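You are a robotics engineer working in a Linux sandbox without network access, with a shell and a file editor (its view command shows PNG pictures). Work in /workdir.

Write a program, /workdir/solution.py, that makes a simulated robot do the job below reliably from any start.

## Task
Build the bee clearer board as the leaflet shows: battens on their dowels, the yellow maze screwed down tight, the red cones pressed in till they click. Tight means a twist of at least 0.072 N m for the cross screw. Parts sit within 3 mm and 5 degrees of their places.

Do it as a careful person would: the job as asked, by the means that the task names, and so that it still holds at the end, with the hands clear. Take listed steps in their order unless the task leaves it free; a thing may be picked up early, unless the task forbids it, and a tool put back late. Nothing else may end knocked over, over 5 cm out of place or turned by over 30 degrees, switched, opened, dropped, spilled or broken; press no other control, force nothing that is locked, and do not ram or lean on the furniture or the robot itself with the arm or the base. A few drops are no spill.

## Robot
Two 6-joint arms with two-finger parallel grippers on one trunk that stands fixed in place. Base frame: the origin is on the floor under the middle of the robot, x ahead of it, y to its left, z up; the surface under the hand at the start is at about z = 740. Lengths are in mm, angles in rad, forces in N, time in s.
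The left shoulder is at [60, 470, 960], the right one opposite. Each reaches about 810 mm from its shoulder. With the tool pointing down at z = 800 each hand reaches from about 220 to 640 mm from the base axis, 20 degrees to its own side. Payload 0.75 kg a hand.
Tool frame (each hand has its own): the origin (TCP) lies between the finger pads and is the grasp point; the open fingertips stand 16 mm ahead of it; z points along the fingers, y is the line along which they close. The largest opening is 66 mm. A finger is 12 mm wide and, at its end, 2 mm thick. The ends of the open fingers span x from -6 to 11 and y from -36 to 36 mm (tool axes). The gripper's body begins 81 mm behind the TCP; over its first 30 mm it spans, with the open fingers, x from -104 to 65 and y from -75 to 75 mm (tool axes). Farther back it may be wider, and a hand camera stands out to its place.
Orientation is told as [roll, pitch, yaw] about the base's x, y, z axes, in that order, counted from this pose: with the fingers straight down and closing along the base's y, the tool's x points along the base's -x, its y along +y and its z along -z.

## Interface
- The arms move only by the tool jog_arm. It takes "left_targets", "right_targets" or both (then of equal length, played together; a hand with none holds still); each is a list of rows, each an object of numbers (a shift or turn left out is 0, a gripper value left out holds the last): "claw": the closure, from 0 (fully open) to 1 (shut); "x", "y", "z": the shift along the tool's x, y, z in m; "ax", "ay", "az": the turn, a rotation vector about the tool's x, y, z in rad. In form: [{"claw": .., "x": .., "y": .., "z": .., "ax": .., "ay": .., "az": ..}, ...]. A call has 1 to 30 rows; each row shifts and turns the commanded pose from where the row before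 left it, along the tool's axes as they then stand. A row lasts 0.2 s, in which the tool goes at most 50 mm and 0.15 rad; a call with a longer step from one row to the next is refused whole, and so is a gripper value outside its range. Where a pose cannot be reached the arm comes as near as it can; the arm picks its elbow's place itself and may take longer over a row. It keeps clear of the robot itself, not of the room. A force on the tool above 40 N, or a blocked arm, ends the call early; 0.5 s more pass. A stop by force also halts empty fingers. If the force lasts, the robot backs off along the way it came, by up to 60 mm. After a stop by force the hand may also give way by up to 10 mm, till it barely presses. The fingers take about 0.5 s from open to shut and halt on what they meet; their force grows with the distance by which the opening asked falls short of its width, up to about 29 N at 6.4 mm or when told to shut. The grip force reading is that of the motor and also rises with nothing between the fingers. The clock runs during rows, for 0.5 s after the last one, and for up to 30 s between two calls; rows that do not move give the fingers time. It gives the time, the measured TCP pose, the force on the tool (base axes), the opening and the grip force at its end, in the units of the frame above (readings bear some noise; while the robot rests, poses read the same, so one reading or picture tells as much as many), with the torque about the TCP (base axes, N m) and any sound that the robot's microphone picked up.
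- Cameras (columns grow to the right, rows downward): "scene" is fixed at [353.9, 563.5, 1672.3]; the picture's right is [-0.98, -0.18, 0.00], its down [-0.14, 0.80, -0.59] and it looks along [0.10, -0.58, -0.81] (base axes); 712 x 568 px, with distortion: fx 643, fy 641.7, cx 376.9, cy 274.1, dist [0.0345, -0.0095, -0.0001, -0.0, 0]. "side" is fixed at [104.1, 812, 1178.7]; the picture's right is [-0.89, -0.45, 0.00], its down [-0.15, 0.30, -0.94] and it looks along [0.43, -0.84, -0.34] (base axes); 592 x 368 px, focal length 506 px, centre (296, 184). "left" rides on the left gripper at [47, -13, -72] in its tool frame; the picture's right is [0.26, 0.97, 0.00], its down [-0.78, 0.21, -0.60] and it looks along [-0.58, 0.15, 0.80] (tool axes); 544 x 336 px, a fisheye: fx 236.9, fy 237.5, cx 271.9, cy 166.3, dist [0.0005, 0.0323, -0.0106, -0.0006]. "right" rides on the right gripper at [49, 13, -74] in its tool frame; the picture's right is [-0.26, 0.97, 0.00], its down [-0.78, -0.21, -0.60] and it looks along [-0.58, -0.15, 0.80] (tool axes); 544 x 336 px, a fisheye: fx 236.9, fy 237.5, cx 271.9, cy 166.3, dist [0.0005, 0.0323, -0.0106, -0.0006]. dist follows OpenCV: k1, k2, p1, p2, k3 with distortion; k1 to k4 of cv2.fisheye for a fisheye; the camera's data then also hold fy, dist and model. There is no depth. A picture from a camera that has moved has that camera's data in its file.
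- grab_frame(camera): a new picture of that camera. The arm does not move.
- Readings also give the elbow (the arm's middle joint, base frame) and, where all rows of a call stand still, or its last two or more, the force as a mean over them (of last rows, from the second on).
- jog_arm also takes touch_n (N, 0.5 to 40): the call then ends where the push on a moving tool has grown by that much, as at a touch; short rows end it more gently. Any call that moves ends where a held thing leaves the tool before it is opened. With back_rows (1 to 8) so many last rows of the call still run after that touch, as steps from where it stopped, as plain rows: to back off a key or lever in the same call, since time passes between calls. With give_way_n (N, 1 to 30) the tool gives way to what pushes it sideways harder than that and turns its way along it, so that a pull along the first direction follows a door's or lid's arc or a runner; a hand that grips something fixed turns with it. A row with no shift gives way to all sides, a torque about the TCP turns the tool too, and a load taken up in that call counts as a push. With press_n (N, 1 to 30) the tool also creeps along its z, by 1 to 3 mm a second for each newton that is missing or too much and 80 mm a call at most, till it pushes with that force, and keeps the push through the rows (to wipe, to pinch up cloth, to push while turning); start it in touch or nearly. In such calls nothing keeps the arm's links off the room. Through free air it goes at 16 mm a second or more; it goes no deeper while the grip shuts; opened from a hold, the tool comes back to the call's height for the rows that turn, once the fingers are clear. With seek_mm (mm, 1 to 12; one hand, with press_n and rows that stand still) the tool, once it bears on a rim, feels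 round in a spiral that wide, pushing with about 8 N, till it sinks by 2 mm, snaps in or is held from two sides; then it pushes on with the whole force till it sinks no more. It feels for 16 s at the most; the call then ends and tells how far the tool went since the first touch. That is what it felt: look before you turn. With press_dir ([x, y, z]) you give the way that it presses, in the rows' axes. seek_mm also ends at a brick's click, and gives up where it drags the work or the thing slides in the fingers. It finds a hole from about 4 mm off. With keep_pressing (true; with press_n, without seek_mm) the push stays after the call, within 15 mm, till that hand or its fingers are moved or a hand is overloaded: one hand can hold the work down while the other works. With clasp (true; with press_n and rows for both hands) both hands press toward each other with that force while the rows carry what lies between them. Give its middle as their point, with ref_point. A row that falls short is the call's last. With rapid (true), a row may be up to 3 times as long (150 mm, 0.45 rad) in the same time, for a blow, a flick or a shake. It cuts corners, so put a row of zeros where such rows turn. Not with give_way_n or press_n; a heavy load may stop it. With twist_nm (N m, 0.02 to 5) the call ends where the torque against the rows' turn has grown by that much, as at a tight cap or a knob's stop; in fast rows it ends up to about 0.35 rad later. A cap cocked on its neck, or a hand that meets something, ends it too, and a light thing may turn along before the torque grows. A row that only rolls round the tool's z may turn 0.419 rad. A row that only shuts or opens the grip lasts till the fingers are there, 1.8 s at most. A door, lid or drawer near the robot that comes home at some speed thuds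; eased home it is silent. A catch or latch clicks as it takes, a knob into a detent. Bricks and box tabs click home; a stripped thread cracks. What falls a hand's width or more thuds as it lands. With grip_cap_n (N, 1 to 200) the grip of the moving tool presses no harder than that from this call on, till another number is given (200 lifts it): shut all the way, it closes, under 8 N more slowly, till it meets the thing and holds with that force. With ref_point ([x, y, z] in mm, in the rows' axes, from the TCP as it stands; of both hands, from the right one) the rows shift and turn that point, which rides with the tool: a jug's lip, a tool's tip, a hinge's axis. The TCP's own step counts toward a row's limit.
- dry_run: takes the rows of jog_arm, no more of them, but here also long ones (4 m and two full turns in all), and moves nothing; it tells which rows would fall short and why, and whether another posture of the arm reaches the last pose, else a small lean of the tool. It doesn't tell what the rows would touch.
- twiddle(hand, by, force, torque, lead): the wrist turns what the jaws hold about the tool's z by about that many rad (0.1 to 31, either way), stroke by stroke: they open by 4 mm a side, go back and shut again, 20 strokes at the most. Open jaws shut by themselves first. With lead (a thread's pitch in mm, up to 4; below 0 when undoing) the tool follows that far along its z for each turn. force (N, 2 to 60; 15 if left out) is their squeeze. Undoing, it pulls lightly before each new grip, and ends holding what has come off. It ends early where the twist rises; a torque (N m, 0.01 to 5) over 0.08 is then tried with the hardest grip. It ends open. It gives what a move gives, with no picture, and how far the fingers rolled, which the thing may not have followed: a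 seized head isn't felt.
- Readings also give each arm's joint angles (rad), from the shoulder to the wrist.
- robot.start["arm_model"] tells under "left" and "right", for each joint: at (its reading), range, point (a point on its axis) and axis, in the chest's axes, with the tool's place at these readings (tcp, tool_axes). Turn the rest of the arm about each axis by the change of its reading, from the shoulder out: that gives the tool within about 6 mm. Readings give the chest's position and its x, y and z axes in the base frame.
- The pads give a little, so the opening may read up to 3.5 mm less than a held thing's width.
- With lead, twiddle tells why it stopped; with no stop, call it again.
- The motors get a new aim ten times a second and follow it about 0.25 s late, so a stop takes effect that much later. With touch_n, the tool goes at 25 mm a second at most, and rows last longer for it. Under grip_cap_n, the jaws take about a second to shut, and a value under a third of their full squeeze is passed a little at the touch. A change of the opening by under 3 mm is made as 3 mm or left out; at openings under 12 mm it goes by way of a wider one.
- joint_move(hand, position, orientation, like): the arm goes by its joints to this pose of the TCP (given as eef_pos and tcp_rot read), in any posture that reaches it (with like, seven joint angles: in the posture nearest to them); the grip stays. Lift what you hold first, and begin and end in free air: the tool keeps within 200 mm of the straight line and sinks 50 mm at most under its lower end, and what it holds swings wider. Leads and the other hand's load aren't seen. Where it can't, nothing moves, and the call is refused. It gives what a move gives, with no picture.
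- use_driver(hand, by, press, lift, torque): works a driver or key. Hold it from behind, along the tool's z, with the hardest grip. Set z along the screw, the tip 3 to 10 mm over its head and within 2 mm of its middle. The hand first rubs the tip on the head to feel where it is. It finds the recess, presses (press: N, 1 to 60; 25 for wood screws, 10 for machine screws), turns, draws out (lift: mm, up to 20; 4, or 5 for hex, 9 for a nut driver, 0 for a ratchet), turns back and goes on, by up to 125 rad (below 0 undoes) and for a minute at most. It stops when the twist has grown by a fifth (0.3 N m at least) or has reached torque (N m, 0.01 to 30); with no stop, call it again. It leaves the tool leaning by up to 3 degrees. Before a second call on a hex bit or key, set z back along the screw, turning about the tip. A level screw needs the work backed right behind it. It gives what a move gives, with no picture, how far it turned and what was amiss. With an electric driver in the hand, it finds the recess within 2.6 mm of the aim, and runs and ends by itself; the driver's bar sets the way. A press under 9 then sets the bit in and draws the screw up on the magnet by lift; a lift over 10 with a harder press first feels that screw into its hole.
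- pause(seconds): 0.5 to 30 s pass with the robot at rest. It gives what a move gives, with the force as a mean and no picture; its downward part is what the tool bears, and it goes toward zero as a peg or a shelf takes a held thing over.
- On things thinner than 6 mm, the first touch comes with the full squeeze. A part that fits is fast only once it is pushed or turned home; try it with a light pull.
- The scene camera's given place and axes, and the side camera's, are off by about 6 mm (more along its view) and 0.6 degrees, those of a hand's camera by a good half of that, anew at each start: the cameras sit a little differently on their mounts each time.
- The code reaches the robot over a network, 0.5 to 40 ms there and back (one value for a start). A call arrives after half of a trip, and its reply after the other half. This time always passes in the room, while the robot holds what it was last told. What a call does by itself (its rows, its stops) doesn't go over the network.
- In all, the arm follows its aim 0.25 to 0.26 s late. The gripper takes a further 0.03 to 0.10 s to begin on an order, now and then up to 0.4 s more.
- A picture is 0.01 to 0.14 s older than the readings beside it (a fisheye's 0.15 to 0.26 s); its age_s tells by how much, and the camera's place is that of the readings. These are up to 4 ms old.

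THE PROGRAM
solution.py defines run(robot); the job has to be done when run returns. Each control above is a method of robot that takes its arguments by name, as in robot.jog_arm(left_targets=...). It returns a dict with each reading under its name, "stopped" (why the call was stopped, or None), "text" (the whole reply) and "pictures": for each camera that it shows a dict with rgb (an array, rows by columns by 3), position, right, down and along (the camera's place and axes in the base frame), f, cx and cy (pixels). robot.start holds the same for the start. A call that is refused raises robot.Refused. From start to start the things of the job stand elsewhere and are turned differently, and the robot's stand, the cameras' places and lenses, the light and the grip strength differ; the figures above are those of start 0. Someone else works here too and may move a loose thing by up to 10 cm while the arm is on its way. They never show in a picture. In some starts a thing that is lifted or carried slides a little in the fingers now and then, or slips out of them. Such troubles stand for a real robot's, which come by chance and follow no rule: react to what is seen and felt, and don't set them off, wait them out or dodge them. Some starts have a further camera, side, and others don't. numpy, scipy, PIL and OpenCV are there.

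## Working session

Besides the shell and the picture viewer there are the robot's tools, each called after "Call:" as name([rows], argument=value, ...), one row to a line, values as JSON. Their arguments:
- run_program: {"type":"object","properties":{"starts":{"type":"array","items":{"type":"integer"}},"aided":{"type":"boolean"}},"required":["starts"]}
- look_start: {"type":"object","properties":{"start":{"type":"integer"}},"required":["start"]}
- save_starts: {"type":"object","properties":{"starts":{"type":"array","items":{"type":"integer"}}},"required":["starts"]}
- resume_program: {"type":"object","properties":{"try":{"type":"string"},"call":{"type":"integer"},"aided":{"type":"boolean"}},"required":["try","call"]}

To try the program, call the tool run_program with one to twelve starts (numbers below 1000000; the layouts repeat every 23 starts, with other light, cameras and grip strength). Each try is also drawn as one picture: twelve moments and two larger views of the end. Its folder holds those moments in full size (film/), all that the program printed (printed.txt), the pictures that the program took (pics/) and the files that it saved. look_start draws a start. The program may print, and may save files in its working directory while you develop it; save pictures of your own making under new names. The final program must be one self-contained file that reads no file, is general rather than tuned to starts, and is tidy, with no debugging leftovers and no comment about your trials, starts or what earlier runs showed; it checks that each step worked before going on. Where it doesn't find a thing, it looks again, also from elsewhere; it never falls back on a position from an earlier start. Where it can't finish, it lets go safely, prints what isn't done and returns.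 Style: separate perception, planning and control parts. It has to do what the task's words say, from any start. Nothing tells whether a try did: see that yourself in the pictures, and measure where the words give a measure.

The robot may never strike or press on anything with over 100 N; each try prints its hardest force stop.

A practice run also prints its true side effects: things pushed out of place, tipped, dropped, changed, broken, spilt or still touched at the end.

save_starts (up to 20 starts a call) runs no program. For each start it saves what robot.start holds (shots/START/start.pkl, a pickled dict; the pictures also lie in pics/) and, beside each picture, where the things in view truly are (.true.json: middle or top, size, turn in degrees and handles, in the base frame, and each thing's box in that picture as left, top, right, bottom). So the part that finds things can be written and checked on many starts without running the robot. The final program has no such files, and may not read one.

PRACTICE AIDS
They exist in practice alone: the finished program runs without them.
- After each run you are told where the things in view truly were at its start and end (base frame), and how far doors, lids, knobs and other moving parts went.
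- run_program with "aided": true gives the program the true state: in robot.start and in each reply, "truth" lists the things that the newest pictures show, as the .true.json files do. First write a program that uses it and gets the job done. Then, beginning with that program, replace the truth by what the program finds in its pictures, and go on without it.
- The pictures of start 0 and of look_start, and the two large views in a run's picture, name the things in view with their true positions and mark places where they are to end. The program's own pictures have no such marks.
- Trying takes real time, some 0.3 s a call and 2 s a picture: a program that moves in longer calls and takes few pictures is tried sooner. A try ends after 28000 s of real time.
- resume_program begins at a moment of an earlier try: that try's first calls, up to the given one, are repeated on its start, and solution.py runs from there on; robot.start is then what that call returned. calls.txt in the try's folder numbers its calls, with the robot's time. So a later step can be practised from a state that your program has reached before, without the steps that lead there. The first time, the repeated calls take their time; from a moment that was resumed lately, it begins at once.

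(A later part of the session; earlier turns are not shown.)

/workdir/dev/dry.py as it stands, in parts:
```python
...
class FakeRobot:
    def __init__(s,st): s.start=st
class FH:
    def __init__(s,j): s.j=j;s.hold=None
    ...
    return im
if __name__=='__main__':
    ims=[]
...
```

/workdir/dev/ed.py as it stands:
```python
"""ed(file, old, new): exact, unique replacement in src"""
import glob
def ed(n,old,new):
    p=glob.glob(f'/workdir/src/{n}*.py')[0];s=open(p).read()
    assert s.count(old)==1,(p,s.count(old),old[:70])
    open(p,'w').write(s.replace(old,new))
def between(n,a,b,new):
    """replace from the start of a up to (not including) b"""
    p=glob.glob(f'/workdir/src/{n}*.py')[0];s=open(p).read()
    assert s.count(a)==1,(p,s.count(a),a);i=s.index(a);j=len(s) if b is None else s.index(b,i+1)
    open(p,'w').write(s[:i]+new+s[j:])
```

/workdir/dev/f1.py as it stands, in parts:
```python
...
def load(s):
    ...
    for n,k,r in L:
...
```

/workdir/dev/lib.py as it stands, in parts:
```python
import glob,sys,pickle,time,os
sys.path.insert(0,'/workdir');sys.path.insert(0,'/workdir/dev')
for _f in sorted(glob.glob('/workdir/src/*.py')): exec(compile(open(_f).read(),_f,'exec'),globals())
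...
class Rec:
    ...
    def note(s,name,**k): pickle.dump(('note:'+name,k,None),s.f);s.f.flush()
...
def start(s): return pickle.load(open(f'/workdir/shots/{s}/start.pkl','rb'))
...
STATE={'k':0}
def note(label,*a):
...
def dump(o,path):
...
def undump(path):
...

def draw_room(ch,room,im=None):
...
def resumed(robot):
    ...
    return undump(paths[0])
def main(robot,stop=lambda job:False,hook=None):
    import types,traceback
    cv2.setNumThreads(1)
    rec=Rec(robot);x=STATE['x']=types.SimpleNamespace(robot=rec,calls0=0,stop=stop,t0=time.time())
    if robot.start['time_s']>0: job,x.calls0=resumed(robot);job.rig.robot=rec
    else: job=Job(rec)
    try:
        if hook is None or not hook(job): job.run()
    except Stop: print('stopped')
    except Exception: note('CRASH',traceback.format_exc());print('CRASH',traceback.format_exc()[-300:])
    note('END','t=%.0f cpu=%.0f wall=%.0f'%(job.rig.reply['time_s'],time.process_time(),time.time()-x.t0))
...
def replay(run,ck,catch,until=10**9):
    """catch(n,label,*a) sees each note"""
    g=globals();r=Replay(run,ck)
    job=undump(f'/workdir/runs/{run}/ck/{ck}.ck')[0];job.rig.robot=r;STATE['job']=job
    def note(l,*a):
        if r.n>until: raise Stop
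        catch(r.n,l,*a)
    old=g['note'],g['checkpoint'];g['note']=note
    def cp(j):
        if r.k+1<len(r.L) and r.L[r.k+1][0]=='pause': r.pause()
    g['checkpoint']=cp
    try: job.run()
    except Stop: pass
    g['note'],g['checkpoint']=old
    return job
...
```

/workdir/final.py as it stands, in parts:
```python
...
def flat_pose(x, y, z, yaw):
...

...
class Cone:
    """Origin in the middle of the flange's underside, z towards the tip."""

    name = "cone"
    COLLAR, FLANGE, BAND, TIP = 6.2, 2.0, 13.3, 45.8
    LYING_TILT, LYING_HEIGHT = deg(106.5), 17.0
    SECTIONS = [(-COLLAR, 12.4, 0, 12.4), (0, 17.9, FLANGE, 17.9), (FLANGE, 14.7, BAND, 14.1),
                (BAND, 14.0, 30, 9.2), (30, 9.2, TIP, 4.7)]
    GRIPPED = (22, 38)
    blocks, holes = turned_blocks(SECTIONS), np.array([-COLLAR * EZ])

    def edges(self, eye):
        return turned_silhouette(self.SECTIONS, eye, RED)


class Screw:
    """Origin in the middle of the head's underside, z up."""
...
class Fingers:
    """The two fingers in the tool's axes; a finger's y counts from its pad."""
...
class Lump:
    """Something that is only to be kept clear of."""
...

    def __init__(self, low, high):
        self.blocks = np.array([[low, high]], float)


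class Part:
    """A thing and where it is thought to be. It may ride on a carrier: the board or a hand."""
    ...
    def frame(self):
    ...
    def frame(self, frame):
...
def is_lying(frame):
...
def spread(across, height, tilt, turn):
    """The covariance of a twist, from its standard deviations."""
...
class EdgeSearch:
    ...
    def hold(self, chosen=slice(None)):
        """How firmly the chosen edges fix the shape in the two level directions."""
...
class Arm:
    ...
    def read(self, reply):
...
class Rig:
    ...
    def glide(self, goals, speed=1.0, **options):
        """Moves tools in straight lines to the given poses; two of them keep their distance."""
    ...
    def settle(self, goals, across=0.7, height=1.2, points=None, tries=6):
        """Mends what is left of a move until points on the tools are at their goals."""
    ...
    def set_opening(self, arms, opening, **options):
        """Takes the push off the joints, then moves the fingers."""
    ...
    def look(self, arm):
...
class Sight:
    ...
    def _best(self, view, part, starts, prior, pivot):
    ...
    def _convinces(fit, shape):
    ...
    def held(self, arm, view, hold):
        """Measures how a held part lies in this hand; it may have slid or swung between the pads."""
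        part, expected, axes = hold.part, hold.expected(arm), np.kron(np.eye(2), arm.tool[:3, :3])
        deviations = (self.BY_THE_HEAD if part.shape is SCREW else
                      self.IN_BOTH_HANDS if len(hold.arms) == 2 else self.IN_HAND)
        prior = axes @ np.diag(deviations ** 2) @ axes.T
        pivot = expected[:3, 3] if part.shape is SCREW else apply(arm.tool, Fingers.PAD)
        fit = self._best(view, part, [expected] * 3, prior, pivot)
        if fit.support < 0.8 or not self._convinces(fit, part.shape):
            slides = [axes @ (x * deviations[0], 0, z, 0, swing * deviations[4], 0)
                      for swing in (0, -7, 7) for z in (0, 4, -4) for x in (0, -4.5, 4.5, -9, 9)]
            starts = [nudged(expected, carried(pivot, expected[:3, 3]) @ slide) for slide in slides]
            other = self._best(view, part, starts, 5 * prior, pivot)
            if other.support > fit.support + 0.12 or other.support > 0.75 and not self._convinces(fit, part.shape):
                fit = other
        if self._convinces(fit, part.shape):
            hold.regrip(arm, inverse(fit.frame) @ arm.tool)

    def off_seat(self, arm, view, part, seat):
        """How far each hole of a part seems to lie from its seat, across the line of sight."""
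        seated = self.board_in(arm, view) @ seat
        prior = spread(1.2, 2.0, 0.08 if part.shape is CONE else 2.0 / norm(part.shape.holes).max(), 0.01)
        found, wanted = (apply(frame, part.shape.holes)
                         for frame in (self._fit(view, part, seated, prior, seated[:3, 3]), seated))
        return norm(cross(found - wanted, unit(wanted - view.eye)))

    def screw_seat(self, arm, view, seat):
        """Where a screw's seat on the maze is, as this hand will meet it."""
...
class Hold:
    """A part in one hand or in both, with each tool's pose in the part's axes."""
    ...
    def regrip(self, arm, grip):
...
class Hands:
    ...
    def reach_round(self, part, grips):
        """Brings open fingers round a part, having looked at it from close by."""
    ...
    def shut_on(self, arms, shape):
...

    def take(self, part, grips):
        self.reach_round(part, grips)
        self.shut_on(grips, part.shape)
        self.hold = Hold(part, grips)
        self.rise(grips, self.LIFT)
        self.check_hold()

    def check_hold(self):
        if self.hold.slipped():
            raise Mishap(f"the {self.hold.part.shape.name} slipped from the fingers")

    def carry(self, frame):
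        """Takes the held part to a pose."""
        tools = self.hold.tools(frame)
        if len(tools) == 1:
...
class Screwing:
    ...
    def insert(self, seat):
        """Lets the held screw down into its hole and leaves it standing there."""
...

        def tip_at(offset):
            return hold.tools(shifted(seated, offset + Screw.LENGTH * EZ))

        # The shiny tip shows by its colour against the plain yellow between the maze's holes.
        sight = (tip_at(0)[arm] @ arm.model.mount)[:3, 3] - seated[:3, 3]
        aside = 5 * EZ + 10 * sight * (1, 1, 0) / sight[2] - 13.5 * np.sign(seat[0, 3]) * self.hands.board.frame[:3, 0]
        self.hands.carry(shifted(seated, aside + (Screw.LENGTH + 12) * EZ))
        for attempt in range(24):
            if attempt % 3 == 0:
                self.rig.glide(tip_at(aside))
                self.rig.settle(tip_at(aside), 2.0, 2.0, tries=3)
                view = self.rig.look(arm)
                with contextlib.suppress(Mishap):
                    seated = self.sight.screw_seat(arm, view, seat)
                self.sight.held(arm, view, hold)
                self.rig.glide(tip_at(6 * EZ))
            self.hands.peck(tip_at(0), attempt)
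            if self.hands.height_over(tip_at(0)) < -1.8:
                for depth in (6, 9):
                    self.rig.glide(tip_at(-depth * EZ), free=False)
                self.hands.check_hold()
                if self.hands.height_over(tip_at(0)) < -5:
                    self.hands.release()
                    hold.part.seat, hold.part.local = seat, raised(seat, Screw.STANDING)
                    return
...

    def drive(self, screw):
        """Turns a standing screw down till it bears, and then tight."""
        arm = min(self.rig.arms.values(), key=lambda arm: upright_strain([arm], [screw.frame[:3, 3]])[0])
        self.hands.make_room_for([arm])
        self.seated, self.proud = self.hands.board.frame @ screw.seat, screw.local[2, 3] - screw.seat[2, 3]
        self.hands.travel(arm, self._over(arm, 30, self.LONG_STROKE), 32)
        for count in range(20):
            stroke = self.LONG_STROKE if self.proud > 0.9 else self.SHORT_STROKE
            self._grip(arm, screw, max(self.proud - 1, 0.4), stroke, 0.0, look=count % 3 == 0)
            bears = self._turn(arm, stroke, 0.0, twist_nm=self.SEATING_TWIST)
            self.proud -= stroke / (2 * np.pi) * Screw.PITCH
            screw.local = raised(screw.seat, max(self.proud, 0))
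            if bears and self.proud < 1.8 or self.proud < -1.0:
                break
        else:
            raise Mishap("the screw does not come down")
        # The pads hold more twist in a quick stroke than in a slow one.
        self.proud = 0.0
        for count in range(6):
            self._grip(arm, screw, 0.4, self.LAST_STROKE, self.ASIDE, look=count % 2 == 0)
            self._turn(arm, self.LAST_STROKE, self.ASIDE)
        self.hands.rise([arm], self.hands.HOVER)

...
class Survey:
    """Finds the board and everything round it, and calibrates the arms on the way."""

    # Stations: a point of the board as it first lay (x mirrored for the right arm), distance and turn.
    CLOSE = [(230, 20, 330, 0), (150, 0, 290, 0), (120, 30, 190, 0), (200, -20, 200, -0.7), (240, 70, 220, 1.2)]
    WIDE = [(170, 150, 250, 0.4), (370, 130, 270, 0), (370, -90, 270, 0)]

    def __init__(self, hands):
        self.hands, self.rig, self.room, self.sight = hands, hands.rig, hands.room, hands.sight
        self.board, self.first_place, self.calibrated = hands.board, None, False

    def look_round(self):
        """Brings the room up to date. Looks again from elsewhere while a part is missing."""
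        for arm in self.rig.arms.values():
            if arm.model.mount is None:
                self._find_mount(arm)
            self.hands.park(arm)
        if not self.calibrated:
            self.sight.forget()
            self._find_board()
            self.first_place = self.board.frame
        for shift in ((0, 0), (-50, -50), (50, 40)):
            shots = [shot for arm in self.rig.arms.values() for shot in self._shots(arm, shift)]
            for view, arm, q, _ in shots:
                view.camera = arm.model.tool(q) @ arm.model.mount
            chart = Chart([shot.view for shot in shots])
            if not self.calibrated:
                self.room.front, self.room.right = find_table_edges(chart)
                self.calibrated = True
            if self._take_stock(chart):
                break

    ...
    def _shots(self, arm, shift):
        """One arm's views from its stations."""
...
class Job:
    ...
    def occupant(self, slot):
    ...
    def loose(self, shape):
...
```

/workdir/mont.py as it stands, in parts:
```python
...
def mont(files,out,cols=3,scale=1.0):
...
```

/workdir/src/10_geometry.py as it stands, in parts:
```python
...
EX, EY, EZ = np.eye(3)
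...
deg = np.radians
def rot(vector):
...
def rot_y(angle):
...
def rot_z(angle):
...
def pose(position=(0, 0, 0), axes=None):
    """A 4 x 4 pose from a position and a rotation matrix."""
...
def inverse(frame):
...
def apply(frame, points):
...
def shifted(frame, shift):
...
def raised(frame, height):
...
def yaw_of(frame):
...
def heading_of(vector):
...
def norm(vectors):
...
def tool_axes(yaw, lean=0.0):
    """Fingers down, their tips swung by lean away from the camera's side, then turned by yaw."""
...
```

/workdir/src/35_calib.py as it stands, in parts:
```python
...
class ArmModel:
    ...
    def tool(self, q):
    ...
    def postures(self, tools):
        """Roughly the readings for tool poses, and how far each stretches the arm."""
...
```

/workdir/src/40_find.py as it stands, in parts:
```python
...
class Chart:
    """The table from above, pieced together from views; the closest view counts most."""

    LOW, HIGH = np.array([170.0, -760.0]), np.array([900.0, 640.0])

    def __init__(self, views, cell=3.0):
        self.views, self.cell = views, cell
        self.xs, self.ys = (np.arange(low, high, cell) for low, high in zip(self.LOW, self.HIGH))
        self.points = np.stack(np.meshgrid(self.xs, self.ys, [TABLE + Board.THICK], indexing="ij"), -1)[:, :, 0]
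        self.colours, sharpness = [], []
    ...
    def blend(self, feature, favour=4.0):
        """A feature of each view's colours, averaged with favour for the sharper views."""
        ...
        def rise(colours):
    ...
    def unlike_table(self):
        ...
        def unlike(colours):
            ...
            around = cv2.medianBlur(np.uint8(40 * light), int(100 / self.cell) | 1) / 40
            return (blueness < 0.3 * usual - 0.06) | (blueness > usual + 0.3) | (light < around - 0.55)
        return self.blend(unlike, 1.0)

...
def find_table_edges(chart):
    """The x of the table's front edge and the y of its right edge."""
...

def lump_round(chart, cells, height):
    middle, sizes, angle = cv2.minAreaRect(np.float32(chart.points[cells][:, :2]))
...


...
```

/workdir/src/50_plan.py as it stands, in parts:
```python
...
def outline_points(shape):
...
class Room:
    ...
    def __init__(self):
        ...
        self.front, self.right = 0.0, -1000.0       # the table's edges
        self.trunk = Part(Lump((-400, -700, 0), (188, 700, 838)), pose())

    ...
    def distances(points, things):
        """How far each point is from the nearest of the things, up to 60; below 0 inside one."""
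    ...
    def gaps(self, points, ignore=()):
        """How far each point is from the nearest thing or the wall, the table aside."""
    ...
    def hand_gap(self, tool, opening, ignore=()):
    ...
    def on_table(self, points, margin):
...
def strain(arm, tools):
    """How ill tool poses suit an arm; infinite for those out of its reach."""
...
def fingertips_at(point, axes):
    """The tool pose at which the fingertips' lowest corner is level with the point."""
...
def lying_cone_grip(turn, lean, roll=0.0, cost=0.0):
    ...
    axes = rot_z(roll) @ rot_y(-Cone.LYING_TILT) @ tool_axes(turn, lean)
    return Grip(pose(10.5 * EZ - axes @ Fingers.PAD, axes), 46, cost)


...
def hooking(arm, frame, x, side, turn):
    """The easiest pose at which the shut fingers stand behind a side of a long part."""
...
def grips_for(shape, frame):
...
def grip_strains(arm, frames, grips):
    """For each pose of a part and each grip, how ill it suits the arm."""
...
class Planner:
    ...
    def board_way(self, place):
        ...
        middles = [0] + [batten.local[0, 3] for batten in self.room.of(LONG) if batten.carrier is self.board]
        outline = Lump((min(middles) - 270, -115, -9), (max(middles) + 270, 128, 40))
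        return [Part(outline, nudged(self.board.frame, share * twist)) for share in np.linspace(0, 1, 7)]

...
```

```bash
cd /workdir/dev && cat > /tmp/e1.py <<'E'
import sys;sys.path.insert(0,'/workdir/dev')
from ed import *
ed('50','return Grip(pose(10.5 * EZ - axes @ Fingers.PAD, axes), 46, cost)','return Grip(pose(Cone.BAND * EZ - axes @ Fingers.PAD, axes), 46, cost)')
ed('65','if fit.support < 0.8 or not','if fit.support < 0.88 or not')
ed('65','''    def off_seat(self''','''    def held_on_its_tip(self, arm, view, hold, height):
        """Measures a held screw whose tip stands at a known height, which tells its distance from the camera."""
        expected = hold.expected(arm)
        tip = apply(expected, -Screw.LENGTH * EZ)
        standing = view.eye + (tip - view.eye) * (height - view.eye[2]) / (tip[2] - view.eye[2])
        starts = [pose(standing, rot(swing * arm.tool[:3, 1])) @ pose(-tip, None) @ expected
                  for swing in (0, 0, 0.07, -0.07, 0.14, -0.14, 0.21, -0.21)]
        fit = self._best(view, hold.part, starts, spread(0.7, 0.15, 0.03, 0.001), standing)
        if self._convinces(fit, SCREW):
            hold.regrip(arm, inverse(fit.frame) @ arm.tool)

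    def off_seat(self''')
ed('65',"@ pose(-tip, None) @ expected","@ shifted(expected, -tip)")
between('75','        for attempt in range(24):','            self.hands.peck','''        for attempt in range(24):
            if attempt % 3 == 0:
                self.rig.glide(tip_at(aside))
                self.rig.settle(tip_at(aside), 2.0, 2.0, tries=3)
                seated = self._measure(seat, seated, touch=attempt > 0)
                self.rig.glide(tip_at(6 * EZ))
''')
ed('75','''    def drive(self, screw):''','''    def _measure(self, seat, seated, touch):
        """Sees the held screw over the maze, and returns where its seat is.

        If it has slid in the fingers, or on request, it is seen once more with its tip on the maze.
        """
        hold, (arm,) = self.hands.hold, self.hands.hold.arms
        before, view = hold.part.frame, self.rig.look(arm)
        with contextlib.suppress(Mishap):
            seated = self.sight.screw_seat(arm, view, seat)
        self.sight.held(arm, view, hold)
        if touch or norm(hold.part.frame[:3, 3] - before[:3, 3]) > 1.5:
            gap = apply(hold.part.frame, -Screw.LENGTH * EZ)[2] - seated[2, 3]
            self.rig.glide({arm: raised(arm.tool, -gap - 5.5)}, 0.1, free=False)
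            self.hands.check_hold()
            view = self.rig.look(arm)
            with contextlib.suppress(Mishap):
                seated = self.sight.screw_seat(arm, view, seat)
                note("touch", apply(hold.part.frame, -Screw.LENGTH * EZ)[2] - seated[2, 3], arm.force)  # DEV
                self.sight.held_on_its_tip(arm, view, hold, seated[2, 3])
            self.hands.rise([arm], 6)
        return seated

    def drive(self, screw):''')
between('70','    def take(self','    def check_hold','''    def take(self, part, grips):
        self.reach_round(part, grips)
        self.shut_on(grips, part.shape)
        arm, grip = next(iter(grips.items()))
        if part.shape is CONE and is_lying(part.frame) and arm.opening > 2 * Cone.BAND_RADIUS + 2:
            grips = {arm: grip._replace(tool=raised(grip.tool, 3.5))}       # from the thin flange to the band
            self.rig.set_opening([arm], grip.opening)
            self.rig.glide({arm: part.frame @ grips[arm].tool}, free=False)
            self.shut_on(grips, CONE)
        self.hold = Hold(part, grips)
        self.rise(grips, self.LIFT)
        self.check_hold()

''')
ed('20','COLLAR, FLANGE, BAND, TIP = 6.2, 2.0, 13.3, 45.8','COLLAR, FLANGE, BAND, TIP, BAND_RADIUS = 6.2, 2.0, 13.3, 45.8, 14.7')
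ed('20','(FLANGE, 14.7, BAND, 14.1)','(FLANGE, BAND_RADIUS, BAND, 14.1)')
E
python /tmp/e1.py; cd ..; cat > dev/d16.py <<'E'
from lib import *
j=undump('/workdir/runs/055_start62/ck/204.ck')[0];r=j.room;part=r.of(MAZE)[0];arm=j.arms[1]
print(part.frame[:3,3],np.degrees(yaw_of(part.frame)),arm.model.errors[:6]*1e3,[(t['range']) for t in start(16)['arm_model']['right']['joints']] if 0 else '')
print(start(16)['arm_model']['right'])
half, outline = part.shape.blocks[:, 1, 0].max(), outline_points(part.shape)
for end in (1,-1):
  for swing in deg([50,35]):
    far = np.sign(part.frame[:3, 1] @ (part.frame[:3, 3] - arm.shoulder))
    pivot = -0.35 * half * end * EX
    frames = [part.frame @ pose(pivot, rot_z(-end * far * angle)) @ pose(-pivot) for angle in np.linspace(0, swing, 5)]
    print(end,np.degrees(swing),[r.gaps(apply(frame, outline), [part] + r.of(BLOCK)).min().round() for frame in frames], grip_strains(arm, frames[-1:], grips_for(part.shape, part.frame)).min())
    for turn in deg([0,30,90]):
        tools = np.array([hooking(arm, frame, end * (half - 18), far, turn) for frame in frames])
        print('  ',strain(arm,tools),np.array([r.hand_gap(tool,0,[part]) for tool in tools]))
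  p=apply(part.frame,np.array([end*(half-18),far*32,2.5]))
  for lean in deg([36,40,44,48]):
    q,span=arm.model.postures(fingertips_at(p, rot_z(heading_of(p - arm.shoulder)) @ rot_y(-lean) @ tool_axes(0)));print('     ',q,span)
E
python dev/d16.py; sed -n 16,68p src/35_calib.py; sed -n 105,154p src/10_geometry.py
```

```text
[ 738.94 -465.28  739.7 ] 97.53704473221677 [-10.19   6.95 -13.   -12.49  70.68  91.28] 
{'at': [0.32166, 0.24609, 0.0, 1.39766, 0.00052, 1.52088, 0.31643], 'range': [[-3.05433, 3.05433], [-1.81514, 1.22173], [0.0, 0.0], [0.03491, 3.10669], [-3.05433, 3.05433], [-1.8326, 2.19911], [-3.05433, 3.05433]], 'point': [[60.0, -470.0, -48.0], [60.0, -470.0, 0.0], [60.0, -470.0, 0.0], [184.1, -428.6, 276.4], [373.4, -365.5, 261.9], [468.0, -334.0, 254.6], [465.7, -334.7, 149.9]], 'axis': [[0.0, 0.0, 1.0], [-0.3162, 0.9487, 0.0], [0.0, 0.0, 0.0], [-0.3162, 0.9487, 0.0], [0.9462, 0.3154, -0.0729], [-0.3162, 0.9487, 0.0005], [-0.022, -0.0068, -0.9997]], 'slides': [False, False, False, False, False, False, False], 'tcp': [463.7, -335.4, 54.9], 'tool_axes': [[-0.9998, -0.0044, 0.0212], [-0.0045, 1.0, -0.0067], [-0.0212, -0.0068, -0.9998]]}
1 50.0 [np.float64(-10.0), np.float64(-10.0), np.float64(-10.0), np.float64(-10.0), np.float64(-8.0)] 3.46500919959008
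   [3.28 0.94 0.2  0.12 0.01] [-40.21 -31.71 -21.25 -14.56  -6.01]
   [3.32 0.94 0.19 0.12 0.01] [-38.7  -30.09 -17.77 -11.26  -3.06]
   [3.4  0.88 0.17 0.07 0.13] [-23.44 -18.55  -0.76   1.34   1.54]
1 35.0 [np.float64(-10.0), np.float64(-10.0), np.float64(-10.0), np.float64(-10.0), np.float64(-10.0)] 7.974152207368612
   [3.28 1.33 0.6  0.14 0.05] [-40.21 -33.83 -29.39 -19.23 -14.07]
   [3.32 1.34 0.6  0.14 0.05] [-38.7  -32.24 -25.89 -15.76 -10.71]
   [3.4  1.32 0.53 0.14 0.02] [-23.44 -20.46 -10.62   1.15   1.28]
      [ 0.11  1.15  0.79  0.01  0.51 -0.09] 581.8067954737367
      [ 0.11  1.11  0.91  0.01  0.36 -0.09] 570.5542894307179
      [ 0.11  1.08  1.    0.01  0.23 -0.09] 560.2208958534422
      [ 0.11  1.06  1.08  0.01  0.1  -0.09] 550.9098056347988
-1 50.0 [np.float64(-10.0), np.float64(-10.0), np.float64(-10.0), np.float64(-10.0), np.float64(-10.0)] 5.753776523519381
   [6.99 2.43 0.71 0.25 0.01] [2.02 2.   1.98 1.98 1.98]
   [7.07 2.45 0.71 0.25 0.01] [1.2  1.27 1.36 1.46 1.54]
   [7.47 2.57 0.81 0.17 0.13] [-4.25  0.64  0.89  1.01  1.23]
-1 35.0 [np.float64(-10.0), np.float64(-10.0), np.float64(-10.0), np.float64(-10.0), np.float64(-10.0)] inf
   [6.99 3.46 1.6  0.74 0.19] [2.02 2.   1.99 1.98 1.97]
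   [7.07 3.49 1.62 0.74 0.19] [1.2  1.25 1.34 1.4  1.42]
   [7.47 3.82 1.57 0.65 0.16] [-4.25  0.65  0.76  0.88  0.94]
      [-0.07  1.25  0.58  0.01  0.62 -0.09] 596.723299688235
      [-0.07  1.18  0.74  0.01  0.45 -0.09] 585.4544959964697
      [-0.07  1.14  0.86  0.01  0.3  -0.09] 575.0979311618518
      [-0.07  1.12  0.95  0.01  0.17 -0.09] 565.7552617199232
class ArmModel:
    """The true tool pose from the joint readings, with the errors that calibration finds."""

    MIDDLE = np.array([0, 0.5, 1.3, 0, 1.2, 0])
    STRAIGHT = np.arctan2(Kinematics.UPPER[0], Kinematics.UPPER[2])     # the outstretched elbow
    # Joint offsets, joint gains, base shift and tilt, link lengths, flange shift and turn.
    DEVIATIONS = np.array([0.025, 0.025, 0.025, 0.045, 0.045, 0.03] + [0.008] * 6 + [4, 4, 5, 0.008, 0.008]
                          + [1.5, 1.5] + [0.7, 0.7, 1.0, 0.003, 0.003, 0.003])

    def __init__(self, kinematics):
        self.kinematics, self.mount = kinematics, None
        self.errors = np.zeros(len(self.DEVIATIONS))

    def _base_and_flange(self):
        e, shoulder = self.errors, self.kinematics.shoulder
        return (pose(shoulder + e[12:15], rot([e[15], e[16], 0])) @ pose(-shoulder),
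                pose(e[19:22], rot(e[22:25])))

    def tool(self, q):
        e, (base, flange) = self.errors, self._base_and_flange()
        tool, points, _ = self.kinematics.chain(q + e[:6] + e[6:12] * (q - self.MIDDLE))
        tool[:3, 3] += e[17:19] @ unit(np.diff(points[1:4], axis=0))
        return base @ tool @ flange

    def postures(self, tools):
        """Roughly the readings for tool poses, and how far each stretches the arm."""
        base, flange = self._base_and_flange()
        q, span = self.kinematics.postures(inverse(base) @ tools @ inverse(flange))
        return q - self.errors[:6], span - self.errors[17:19].sum()

    def sensitivity(self, q):
        """How the tool's twist depends on the errors."""
        tool, points, _ = self.kinematics.chain(q + self.errors[:6])
        jacobian = self.kinematics.jacobian(q + self.errors[:6])
        lengths = np.vstack([unit(np.diff(points[1:4], axis=0)).T, np.zeros((3, 2))])
        return np.hstack([jacobian, jacobian * (q - self.MIDDLE),
                          carried(self.kinematics.shoulder, tool[:3, 3])[:, :5], lengths,
                          np.kron(np.eye(2), tool[:3, :3])])

    def joints_for(self, tool):
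        """The readings at which the tool truly has this pose, or None."""
        q = self.postures(tool)[0]
        q[2] = max(q[2], self.STRAIGHT + 0.15)
        scale = np.array([1, 1, 1, 200, 200, 200])
        for _ in range(8):
            miss = twist_between(self.tool(q), tool) * scale
            if norm(miss) < 0.03:
                break
            jacobian = self.kinematics.jacobian(q + self.errors[:6]) * scale[:, None]
            q = q + np.linalg.solve(jacobian.T @ jacobian + 4 * np.eye(6), jacobian.T @ miss)
        within = np.all(q > self.kinematics.low + 0.03) and np.all(q < self.kinematics.high - 0.03)
        return q if within and q[2] > self.STRAIGHT + 0.06 and norm(miss) < 2 else None

class Kinematics:
    """One arm's chain: waist, shoulder, elbow and a three-joint wrist."""

    UPPER, FORE, HAND = np.array([60.0, 0.0, 300.0]), 300.0, 199.7
    TURNING = [0, 1, 3, 4, 5, 6]

    def __init__(self, model, chest):
        self.shoulder = np.array(model["point"][1]) + chest
        mirror = np.sign(model["axis"][0][2])
        self.signs = np.array([mirror, 1, 1, mirror, 1, mirror])
        ranges = np.sort(np.array(model["range"])[self.TURNING] * self.signs[:, None], axis=1)
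        self.low, self.high = ranges.T

    def joints(self, reading):
        return np.array(reading)[self.TURNING] * self.signs

    def chain(self, q):
        """The tool's pose, and a point on each joint's axis with that axis."""
        waist = rot_z(q[0])
        elbow = self.shoulder + waist @ rot_y(q[1]) @ self.UPPER
        fore = waist @ rot_y(q[1] + q[2])
        wrist = elbow + self.FORE * fore[:, 2]
        rolled = fore @ rot_z(q[3])
        axes = rolled @ rot_y(q[4]) @ rot_z(q[5])
        points = np.array([self.shoulder, self.shoulder, elbow, wrist, wrist, wrist])
        directions = np.array([EZ, waist[:, 1], waist[:, 1], fore[:, 2], rolled[:, 1], axes[:, 2]])
        return pose(wrist + self.HAND * axes[:, 2], axes), points, directions

    def forward(self, q):
        return self.chain(q)[0]

    def jacobian(self, q):
        tool, points, directions = self.chain(q)
        return np.hstack([cross(directions, tool[:3, 3] - points), directions]).T

    def postures(self, tools):
        """The joint angles for tool poses, and how far each puts the wrist from the shoulder."""
        wrist = tools[..., :3, 3] - self.HAND * tools[..., :3, 2] - self.shoulder
        upper, span = norm(self.UPPER), norm(wrist)
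        bend = np.arccos(np.clip((span ** 2 - upper ** 2 - self.FORE ** 2) / (2 * upper * self.FORE), -1, 1))
        kink = np.arctan2(self.UPPER[0], self.UPPER[2])
        waist = np.arctan2(wrist[..., 1], wrist[..., 0])
        lift = (np.arctan2(norm(wrist[..., :2]), wrist[..., 2]) - kink
                - np.arctan2(self.FORE * np.sin(bend), upper + self.FORE * np.cos(bend)))
        fore = Rotation.from_euler("ZY", np.stack([waist, lift + bend + kink], -1).reshape(-1, 2))
        rest = fore.inv().as_matrix().reshape(*waist.shape, 3, 3) @ tools[..., :3, :3]
        return np.stack([waist, lift, bend + kink, np.arctan2(rest[..., 1, 2], rest[..., 0, 2]),
                         np.arccos(np.clip(rest[..., 2, 2], -1, 1)),
                         np.arctan2(rest[..., 2, 1], -rest[..., 2, 0])], -1), span
```

```bash
cd /workdir && python mont.py v/a.png 2 1.5 runs/055_start62/v/*stock.jpg && python mont.py v/a.png 3 1.1 $(ls runs/055_start{62,56,52,48,54,55}/v/01*stock.jpg)
```

```text
(no output)
```

View /workdir/v/a.png

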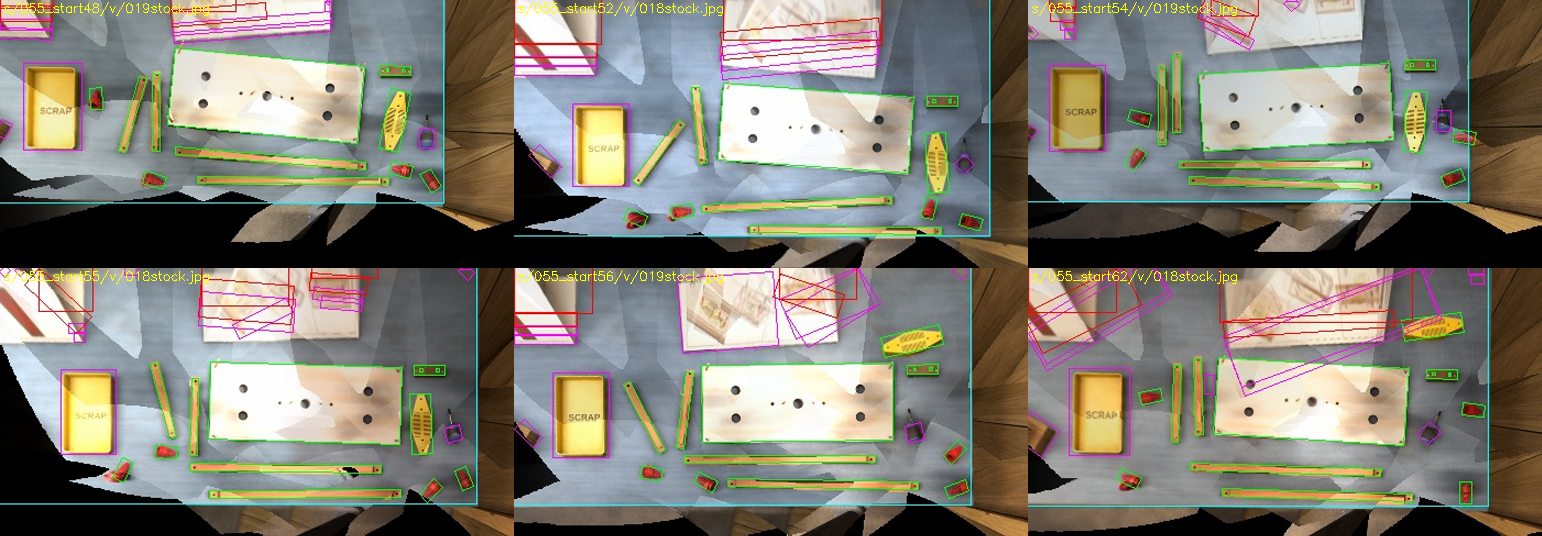

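```bash
cd /workdir && cat > dev/charts.py <<'E'
"""charts.py RUN..: first survey's views and room -> data/ch_<run>.ck"""
from lib import *
cv2.setNumThreads(1)
def slim(views):
    for v in views: v.rgb=np.clip(v.rgb,0,255).astype(np.uint8)
    return views
for run in sys.argv[1:]:
    def catch(n,l,*a):
        if l=='stock':
            for t in a[1].things: pass
            dump((slim(a[0].views),a[1]),f'/workdir/data/ch_{run}.ck');raise Stop
    if run.isdigit():
        import f1
        x,views,T,L=f1.load(int(run));r=undump(f'/tmp/w/x{run}.ck').room;dump((slim(views),r),f'/workdir/data/ch_024_start{run}.ck')
    else: replay(run,0,catch)
E
sed -n 17,54p src/30_fit.py; (python dev/charts.py $(ls runs | grep ^055) 1 21 3 4 5 7 & python dev/charts.py $(ls runs | grep ^054) 10 12 16 19 25 22; wait) 2>&1 | tail -5; ls -la data | awk '{print $5,$9}' | tr '\n' ' '
```

```text
class View:
    """A picture with its lens, its camera's pose and the pixels that show the room."""

    IMAGE_CIRCLE = 1.1

    def __init__(self, picture, camera):
        self.rgb = picture["rgb"].astype(np.float32)
        self.lens, self.camera = Lens(picture), camera
        self.usable = np.zeros(self.rgb.shape[:2], np.uint8)
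        self.usable[3:-3, 3:-3] = 1
        if self.lens.fisheye:
            rows, columns = np.indices(self.usable.shape)
            radius = np.hypot(columns - self.lens.centre[0], rows - self.lens.centre[1])
            self.usable[radius > self.IMAGE_CIRCLE * self.lens.focal[0]] = 0

    @property
    def eye(self):
        return self.camera[:3, 3]

    def project(self, points):
        return self.lens.project((points - self.eye) @ self.camera[:3, :3])

    def sees(self, points):
        pixels = np.rint(self.project(points)).astype(int)
        columns, rows = np.moveaxis(np.clip(pixels, 0, self.lens.size - 1), -1, 0)
        return (self.usable[rows, columns] > 0) & ((points - self.eye) @ self.camera[:3, 2] > 5)

    def sample(self, pixels):
        pixels = pixels.astype(np.float32)
        return cv2.remap(self.rgb, pixels[..., 0], pixels[..., 1], cv2.INTER_LINEAR,
                         borderMode=cv2.BORDER_REPLICATE)

    def hide_fingers(self, tool, opening):
        for hull in Fingers(opening).hulls():
            pixels = cv2.convexHull(np.rint(self.project(apply(tool, hull))).astype(np.int32))
            cv2.fillConvexPoly(self.usable, pixels, 0)
            cv2.polylines(self.usable, [pixels], True, 0, 4)

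  4096 . 4096 .. 73505103 054_start47.ck 59748797 054_start49.ck 63825335 054_start51.ck 101935617 054_start53.ck 73325365 054_start58.ck 65736867 054_start65.ck 11713236 ch_024_start1.ck 11713236 ch_024_start10.ck 11712936 ch_024_start12.ck 11713536 ch_024_start16.ck 11712936 ch_024_start19.ck 10983073 ch_024_start21.ck 11712936 ch_024_start22.ck 10981573 ch_024_start25.ck 11713236 ch_024_start3.ck 11713836 ch_024_start4.ck 11712936 ch_024_start5.ck 10981273 ch_024_start7.ck 11713219 ch_054_start47.ck 11714983 ch_054_start49.ck 11713513 ch_054_start51.ck 11714395 ch_054_start53.ck 11713219 ch_054_start58.ck 11713807 ch_054_start65.ck 11713807 ch_055_start48.ck 11713219 ch_055_start52.ck 11714101 ch_055_start54.ck 11715571 ch_055_start55.ck 11713807 ch_055_start56.ck 11714689 ch_055_start62.ck 
```

```bash
cd /workdir/dev && cat > /tmp/e1.py <<'E'
import sys;sys.path.insert(0,'/workdir/dev')
from ed import *
ed('40','''            return (blueness < 0.3 * usual - 0.06) | (blueness > usual + 0.3) | (light < around - 0.55)
''','''            white = (green > 205) & (blueness < 0.3 * usual)
            return (blueness < 0.3 * usual - 0.06) | (blueness > usual + 0.3) | (light < around - 0.55) | white
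''')
between('40','def lump_round',None,'''def easel_behind(chart, blob):
    """A slope that rises behind a blob's front edge, the only part of a tall thing that the chart shows in place."""
    columns = np.flatnonzero(blob.any(0))
    fronts = chart.points[blob.argmax(0)[columns], columns] * (1, 1, 0)
    lines = [pose(point, rot_z(yaw)) for point in fronts[::4] for yaw in deg(np.arange(-20, 21))]
    line = max(lines, key=lambda line: np.sum(np.abs(apply(inverse(line), fronts)[:, 0]) < 6))
    local = apply(inverse(line), fronts)
    along = local[np.abs(local[:, 0]) < 12, 1]
    steps = [((x - 3, along.min() - 5, 0), (200, along.max() + 5, 2 * x + 45)) for x in range(0, 121, 20)]
    return Part(Lump(*steps), raised(line, TABLE))


def find_lumps(chart, room):
    """Boxes round whatever else stands on the table; the large and the far ones count as easels."""
    strange = (chart.unlike_table > 0.7) & room.on_table(chart.points, 12)
    strange[strange] = room.distances(chart.points[strange], room.things) > 9
    labels, count = ndimage.label(ndimage.binary_opening(ndimage.binary_closing(strange), iterations=2))
    light, redness, lumps = chart.blend(lambda c: np.log(c[..., 1] + 8)), chart.redness(), []
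    for label in range(1, count + 1):
        blob = labels == label
        points = chart.points[blob][:, :2]
        middle, sizes, angle = cv2.minAreaRect(np.float32(points))
        half = np.array(sizes) / 2 + chart.cell
        dark = light[blob].mean() < np.median(light[ndimage.binary_dilation(blob, iterations=10)]) - 0.08
        if half.max() > 150 or points[:, 0].max() > Chart.HIGH[0] - 20:
            lumps.append(easel_behind(chart, blob))
        elif half.min() > 45 or (dark and redness[blob].mean() < 0.1):
            lumps.append(Part(Lump(((*-half, 0), (*half, 36))), flat_pose(*middle, TABLE, deg(angle))))
    return lumps
''')
ed('20','''    def __init__(self, low, high):
        self.blocks = np.array([[low, high]], float)''','''    def __init__(self, *blocks):
        self.blocks = np.array(blocks, float)''')
ed('50','Lump((-400, -700, 0), (188, 700, 838))','Lump(((-400, -700, 0), (188, 700, 838)))')
ed('50','Lump((min(middles) - 270, -115, -9), (max(middles) + 270, 128, 40))','Lump(((min(middles) - 270, -115, -9), (max(middles) + 270, 128, 40)))')
E
python /tmp/e1.py; sed -i 's/Lump((\([^)]*\)),(\([^)]*\)))/Lump(((\1),(\2)))/g' dry.py; cd ..; cat > dev/f3.py <<'E'
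from lib import *
cv2.setNumThreads(1)
def chart_of(p):
    views,r=undump(p)
    for v in views: v.rgb=v.rgb.astype(np.float32)
    return Chart(views),r
if __name__=='__main__':
  ims=[]
  for p in sorted(glob.glob('/workdir/data/ch_*')):
    ch,r=chart_of(p);r.things=[t for t in r.things if not isinstance(t.shape,Lump)];e=find_table_edges(ch);r.things+=find_lumps(ch,r)
    if norm(np.subtract(e,(r.front,r.right)))>0: print(p[-12:],e,r.front,r.right)
    im=draw_room(ch,r);cv2.putText(im,p[-5:-3],(5,230),0,0.7,(0,255,255),2);ims.append(im)
  mont(ims,'/workdir/v/a.png',4,0.82)
E
python dev/f3.py
```

```text
(no output)
```

View /workdir/v/a.png

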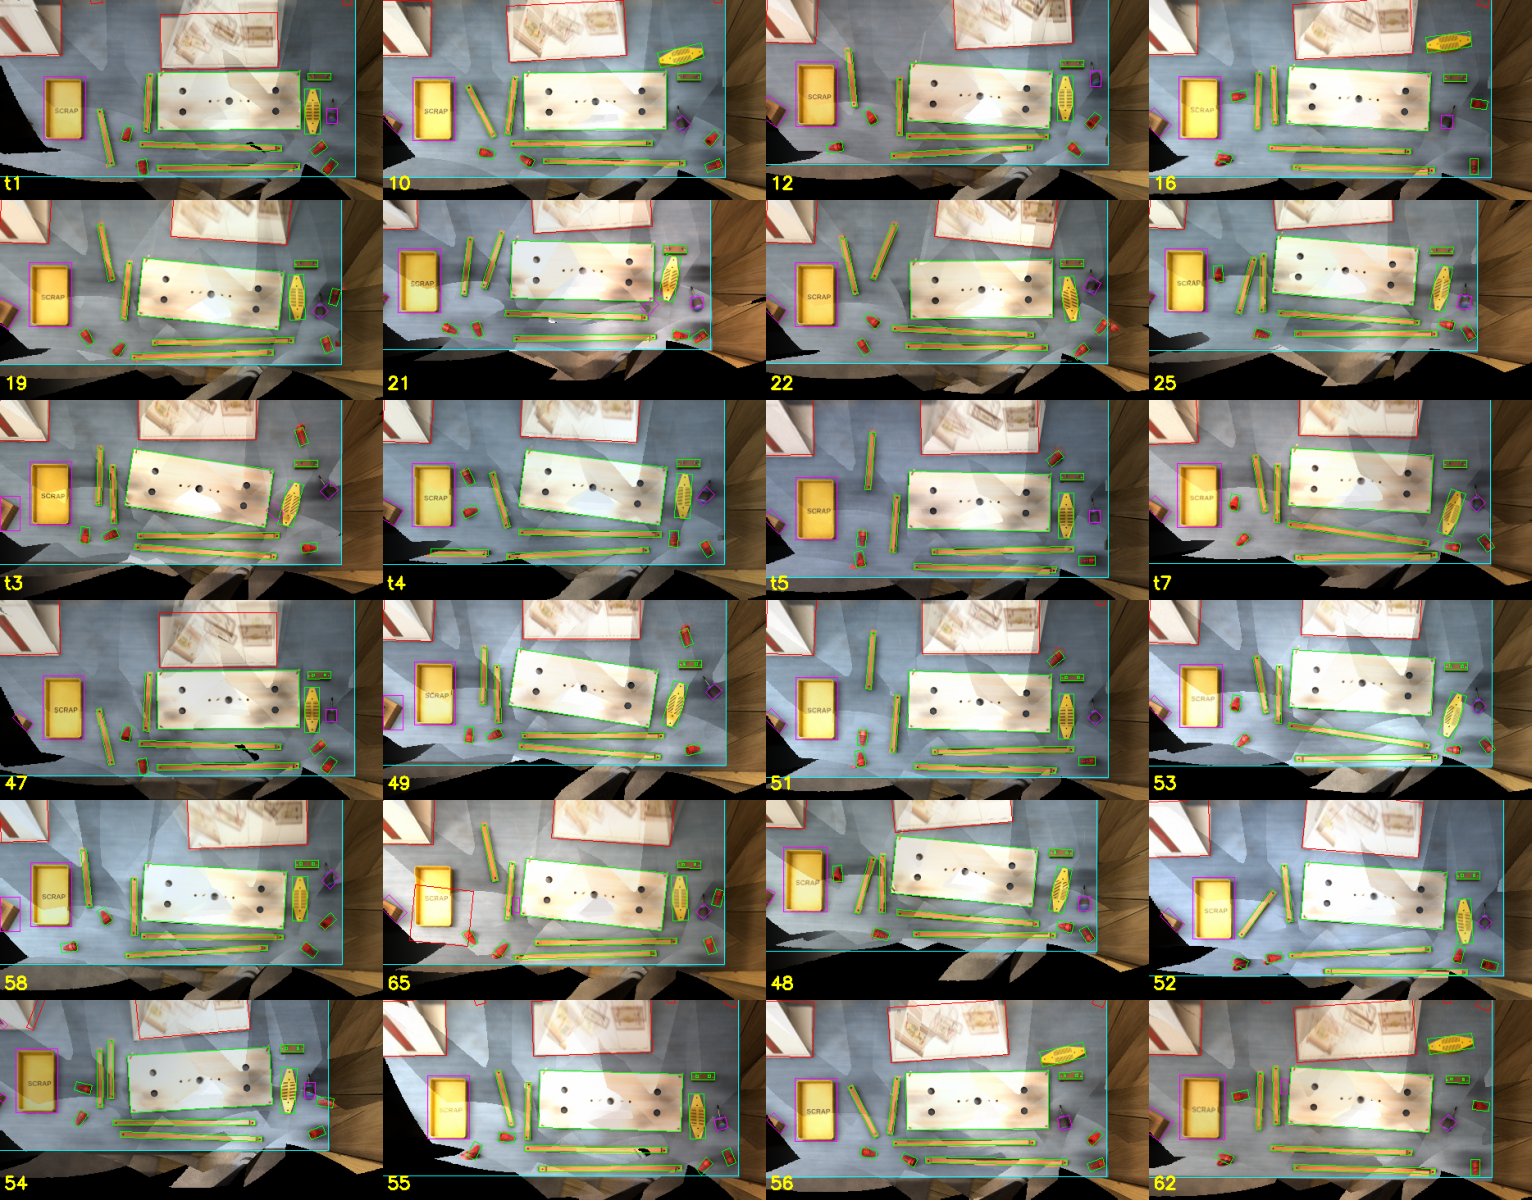

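```bash
cd /workdir/dev && cat > /tmp/e1.py <<'E'
import sys;sys.path.insert(0,'/workdir/dev')
from ed import *
ed('40','white = (green > 205) & (blueness < 0.3 * usual)','white = (green > 205) & (blueness < 0.3 * usual) & (self.points[..., 0] > self.BACK)')
ed('40','''    LOW, HIGH = np.array([170.0, -760.0]), np.array([900.0, 640.0])
''','''    LOW, HIGH = np.array([170.0, -760.0]), np.array([900.0, 640.0])
    BACK = 600.0                            # only behind this do leaflets stand
''')
ed('40','the large and the far ones count as easels.','the large ones at the back count as easels.')
ed('40','if half.max() > 150 or points[:, 0].max() > Chart.HIGH[0] - 20:','if middle[0] > Chart.BACK + 80 and half.max() > 60:')
ed('80','''        for shift in ((0, 0), (-50, -50), (50, 40)):
            shots = [shot for arm in self.rig.arms.values() for shot in self._shots(arm, shift)]
''','''        for _ in range(2):
            shift, self.rounds = self.SHIFTS[self.rounds % len(self.SHIFTS)], self.rounds + 1
            shots = [shot for arm in self.rig.arms.values() for shot in self._shots(arm, shift)]
''')
ed('80','''(370, -90, 270, 0)]
''','''(370, -90, 270, 0)]
    SHIFTS = [(0, 0), (-25, 20), (-50, -50), (50, 40), (20, -30)]
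''')
ed('80','''self.board, self.first_place, self.calibrated = hands.board, None, False''','''self.board, self.first_place, self.calibrated, self.rounds = hands.board, None, False, 0''')
E
python /tmp/e1.py; cd ..; python - <<'E'
import re
s=open('/workdir/dev/lib.py').read()
s=s.replace("""    if robot.start['time_s']>0: job,x.calls0=resumed(robot);job.rig.robot=rec
""","""    if robot.start['time_s']>0: job,x.calls0=resumed(robot);job.rig.robot=rec;mend(job)
""").replace("def main(robot","""def mend(job):
    job.__dict__.setdefault('rakes',0);job.survey.__dict__.setdefault('rounds',1)
def main(robot""")
s=s.replace("job.rig.robot=r;STATE['job']=job","job.rig.robot=r;STATE['job']=job;mend(job)")
open('/workdir/dev/lib.py','w').write(s)
E
python dev/f3.py; python - <<'E'
import cv2
im=cv2.imread('/workdir/v/a.png');cv2.imwrite('/workdir/v/a.png',im[800:1200])
E
cat > solution.py <<'E'
import sys
sys.path.insert(0,'/workdir/dev')
import lib
def hook(job):
    if job.loose(lib.MAZE): job.surveyed=False
def stop(job):
    if job.mishaps>1: return True
    return all(job.occupant(s) for s in lib.SLOTS[:STOP[0]])
STOP=[5]
def run(robot):
    lib.main(robot,stop=stop,hook=hook)
E
```

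```text
(no output)
```

View /workdir/v/a.png

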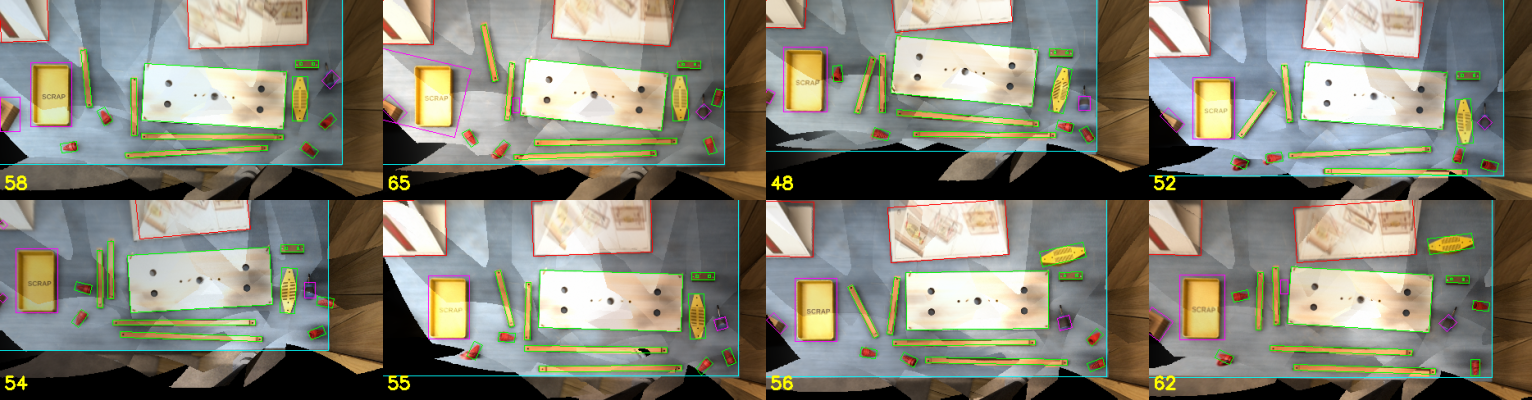

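Call:
resume_program(try="runs/055_start62", call=204)

```text
start 62: the program ran to its end; ended at 588 s after 140 calls; force stops 0; side effects: none; picture: runs/056_start62/film.png
truly, at the start (base frame, mm): clearer board middle [539.0, -126.0, 753.0], turned -93.0 degrees; long batten middle [283.0, -146.0, 749.0], turned -91.0 degrees; short batten middle [545.0, 182.0, 749.0], turned 3.0 degrees; long batten middle [351.0, -60.0, 749.0], turned -91.0 degrees; short batten middle [526.0, 242.0, 749.0], turned -1.0 degrees; escape maze middle [749.0, -455.0, 745.0], turned -82.0 degrees; escape cone middle [544.0, 311.0, 752.0], turned -76.0 degrees; escape cone middle [319.0, 365.0, 752.0], turned 102.0 degrees; escape cone middle [521.0, -567.0, 752.0], turned -126.0 degrees; escape cone middle [295.0, -551.0, 752.0], turned -122.0 degrees; stubby screwdriver middle [477.0, -459.0, 756.0], turned -24.0 degrees
truly, at the end (base frame, mm): clearer board middle [390.0, -121.0, 753.0], turned -90.0 degrees; long batten middle [485.0, -120.0, 758.0], turned -89.0 degrees; short batten middle [388.0, 129.0, 758.0], turned 1.0 degrees; long batten middle [295.0, -121.0, 758.0], turned -90.0 degrees; short batten middle [392.0, -370.0, 758.0], turned -179.0 degrees; escape maze middle [390.0, -120.0, 754.0], turned -90.0 degrees; escape cone middle [544.0, 311.0, 752.0], turned -76.0 degrees; escape cone middle [319.0, 365.0, 752.0], turned 102.0 degrees; escape cone middle [521.0, -567.0, 752.0], turned -126.0 degrees; escape cone middle [295.0, -551.0, 752.0], turned -122.0 degrees; cross screw middle [617.0, -502.0, 754.0], turned -90.0 degrees; wing nut middle [426.0, 635.0, 862.0], turned -30.0 degrees; scrap tray middle [495.0,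 450.0, 751.0], turned -90.0 degrees; roof board middle [455.0, 685.0, 845.0], turned -30.0 degrees; nest board middle [455.0, 685.0, 829.0], turned -30.0 degrees; nest board middle [455.0, 685.0, 814.0], turned -30.0 degrees
stopped
```

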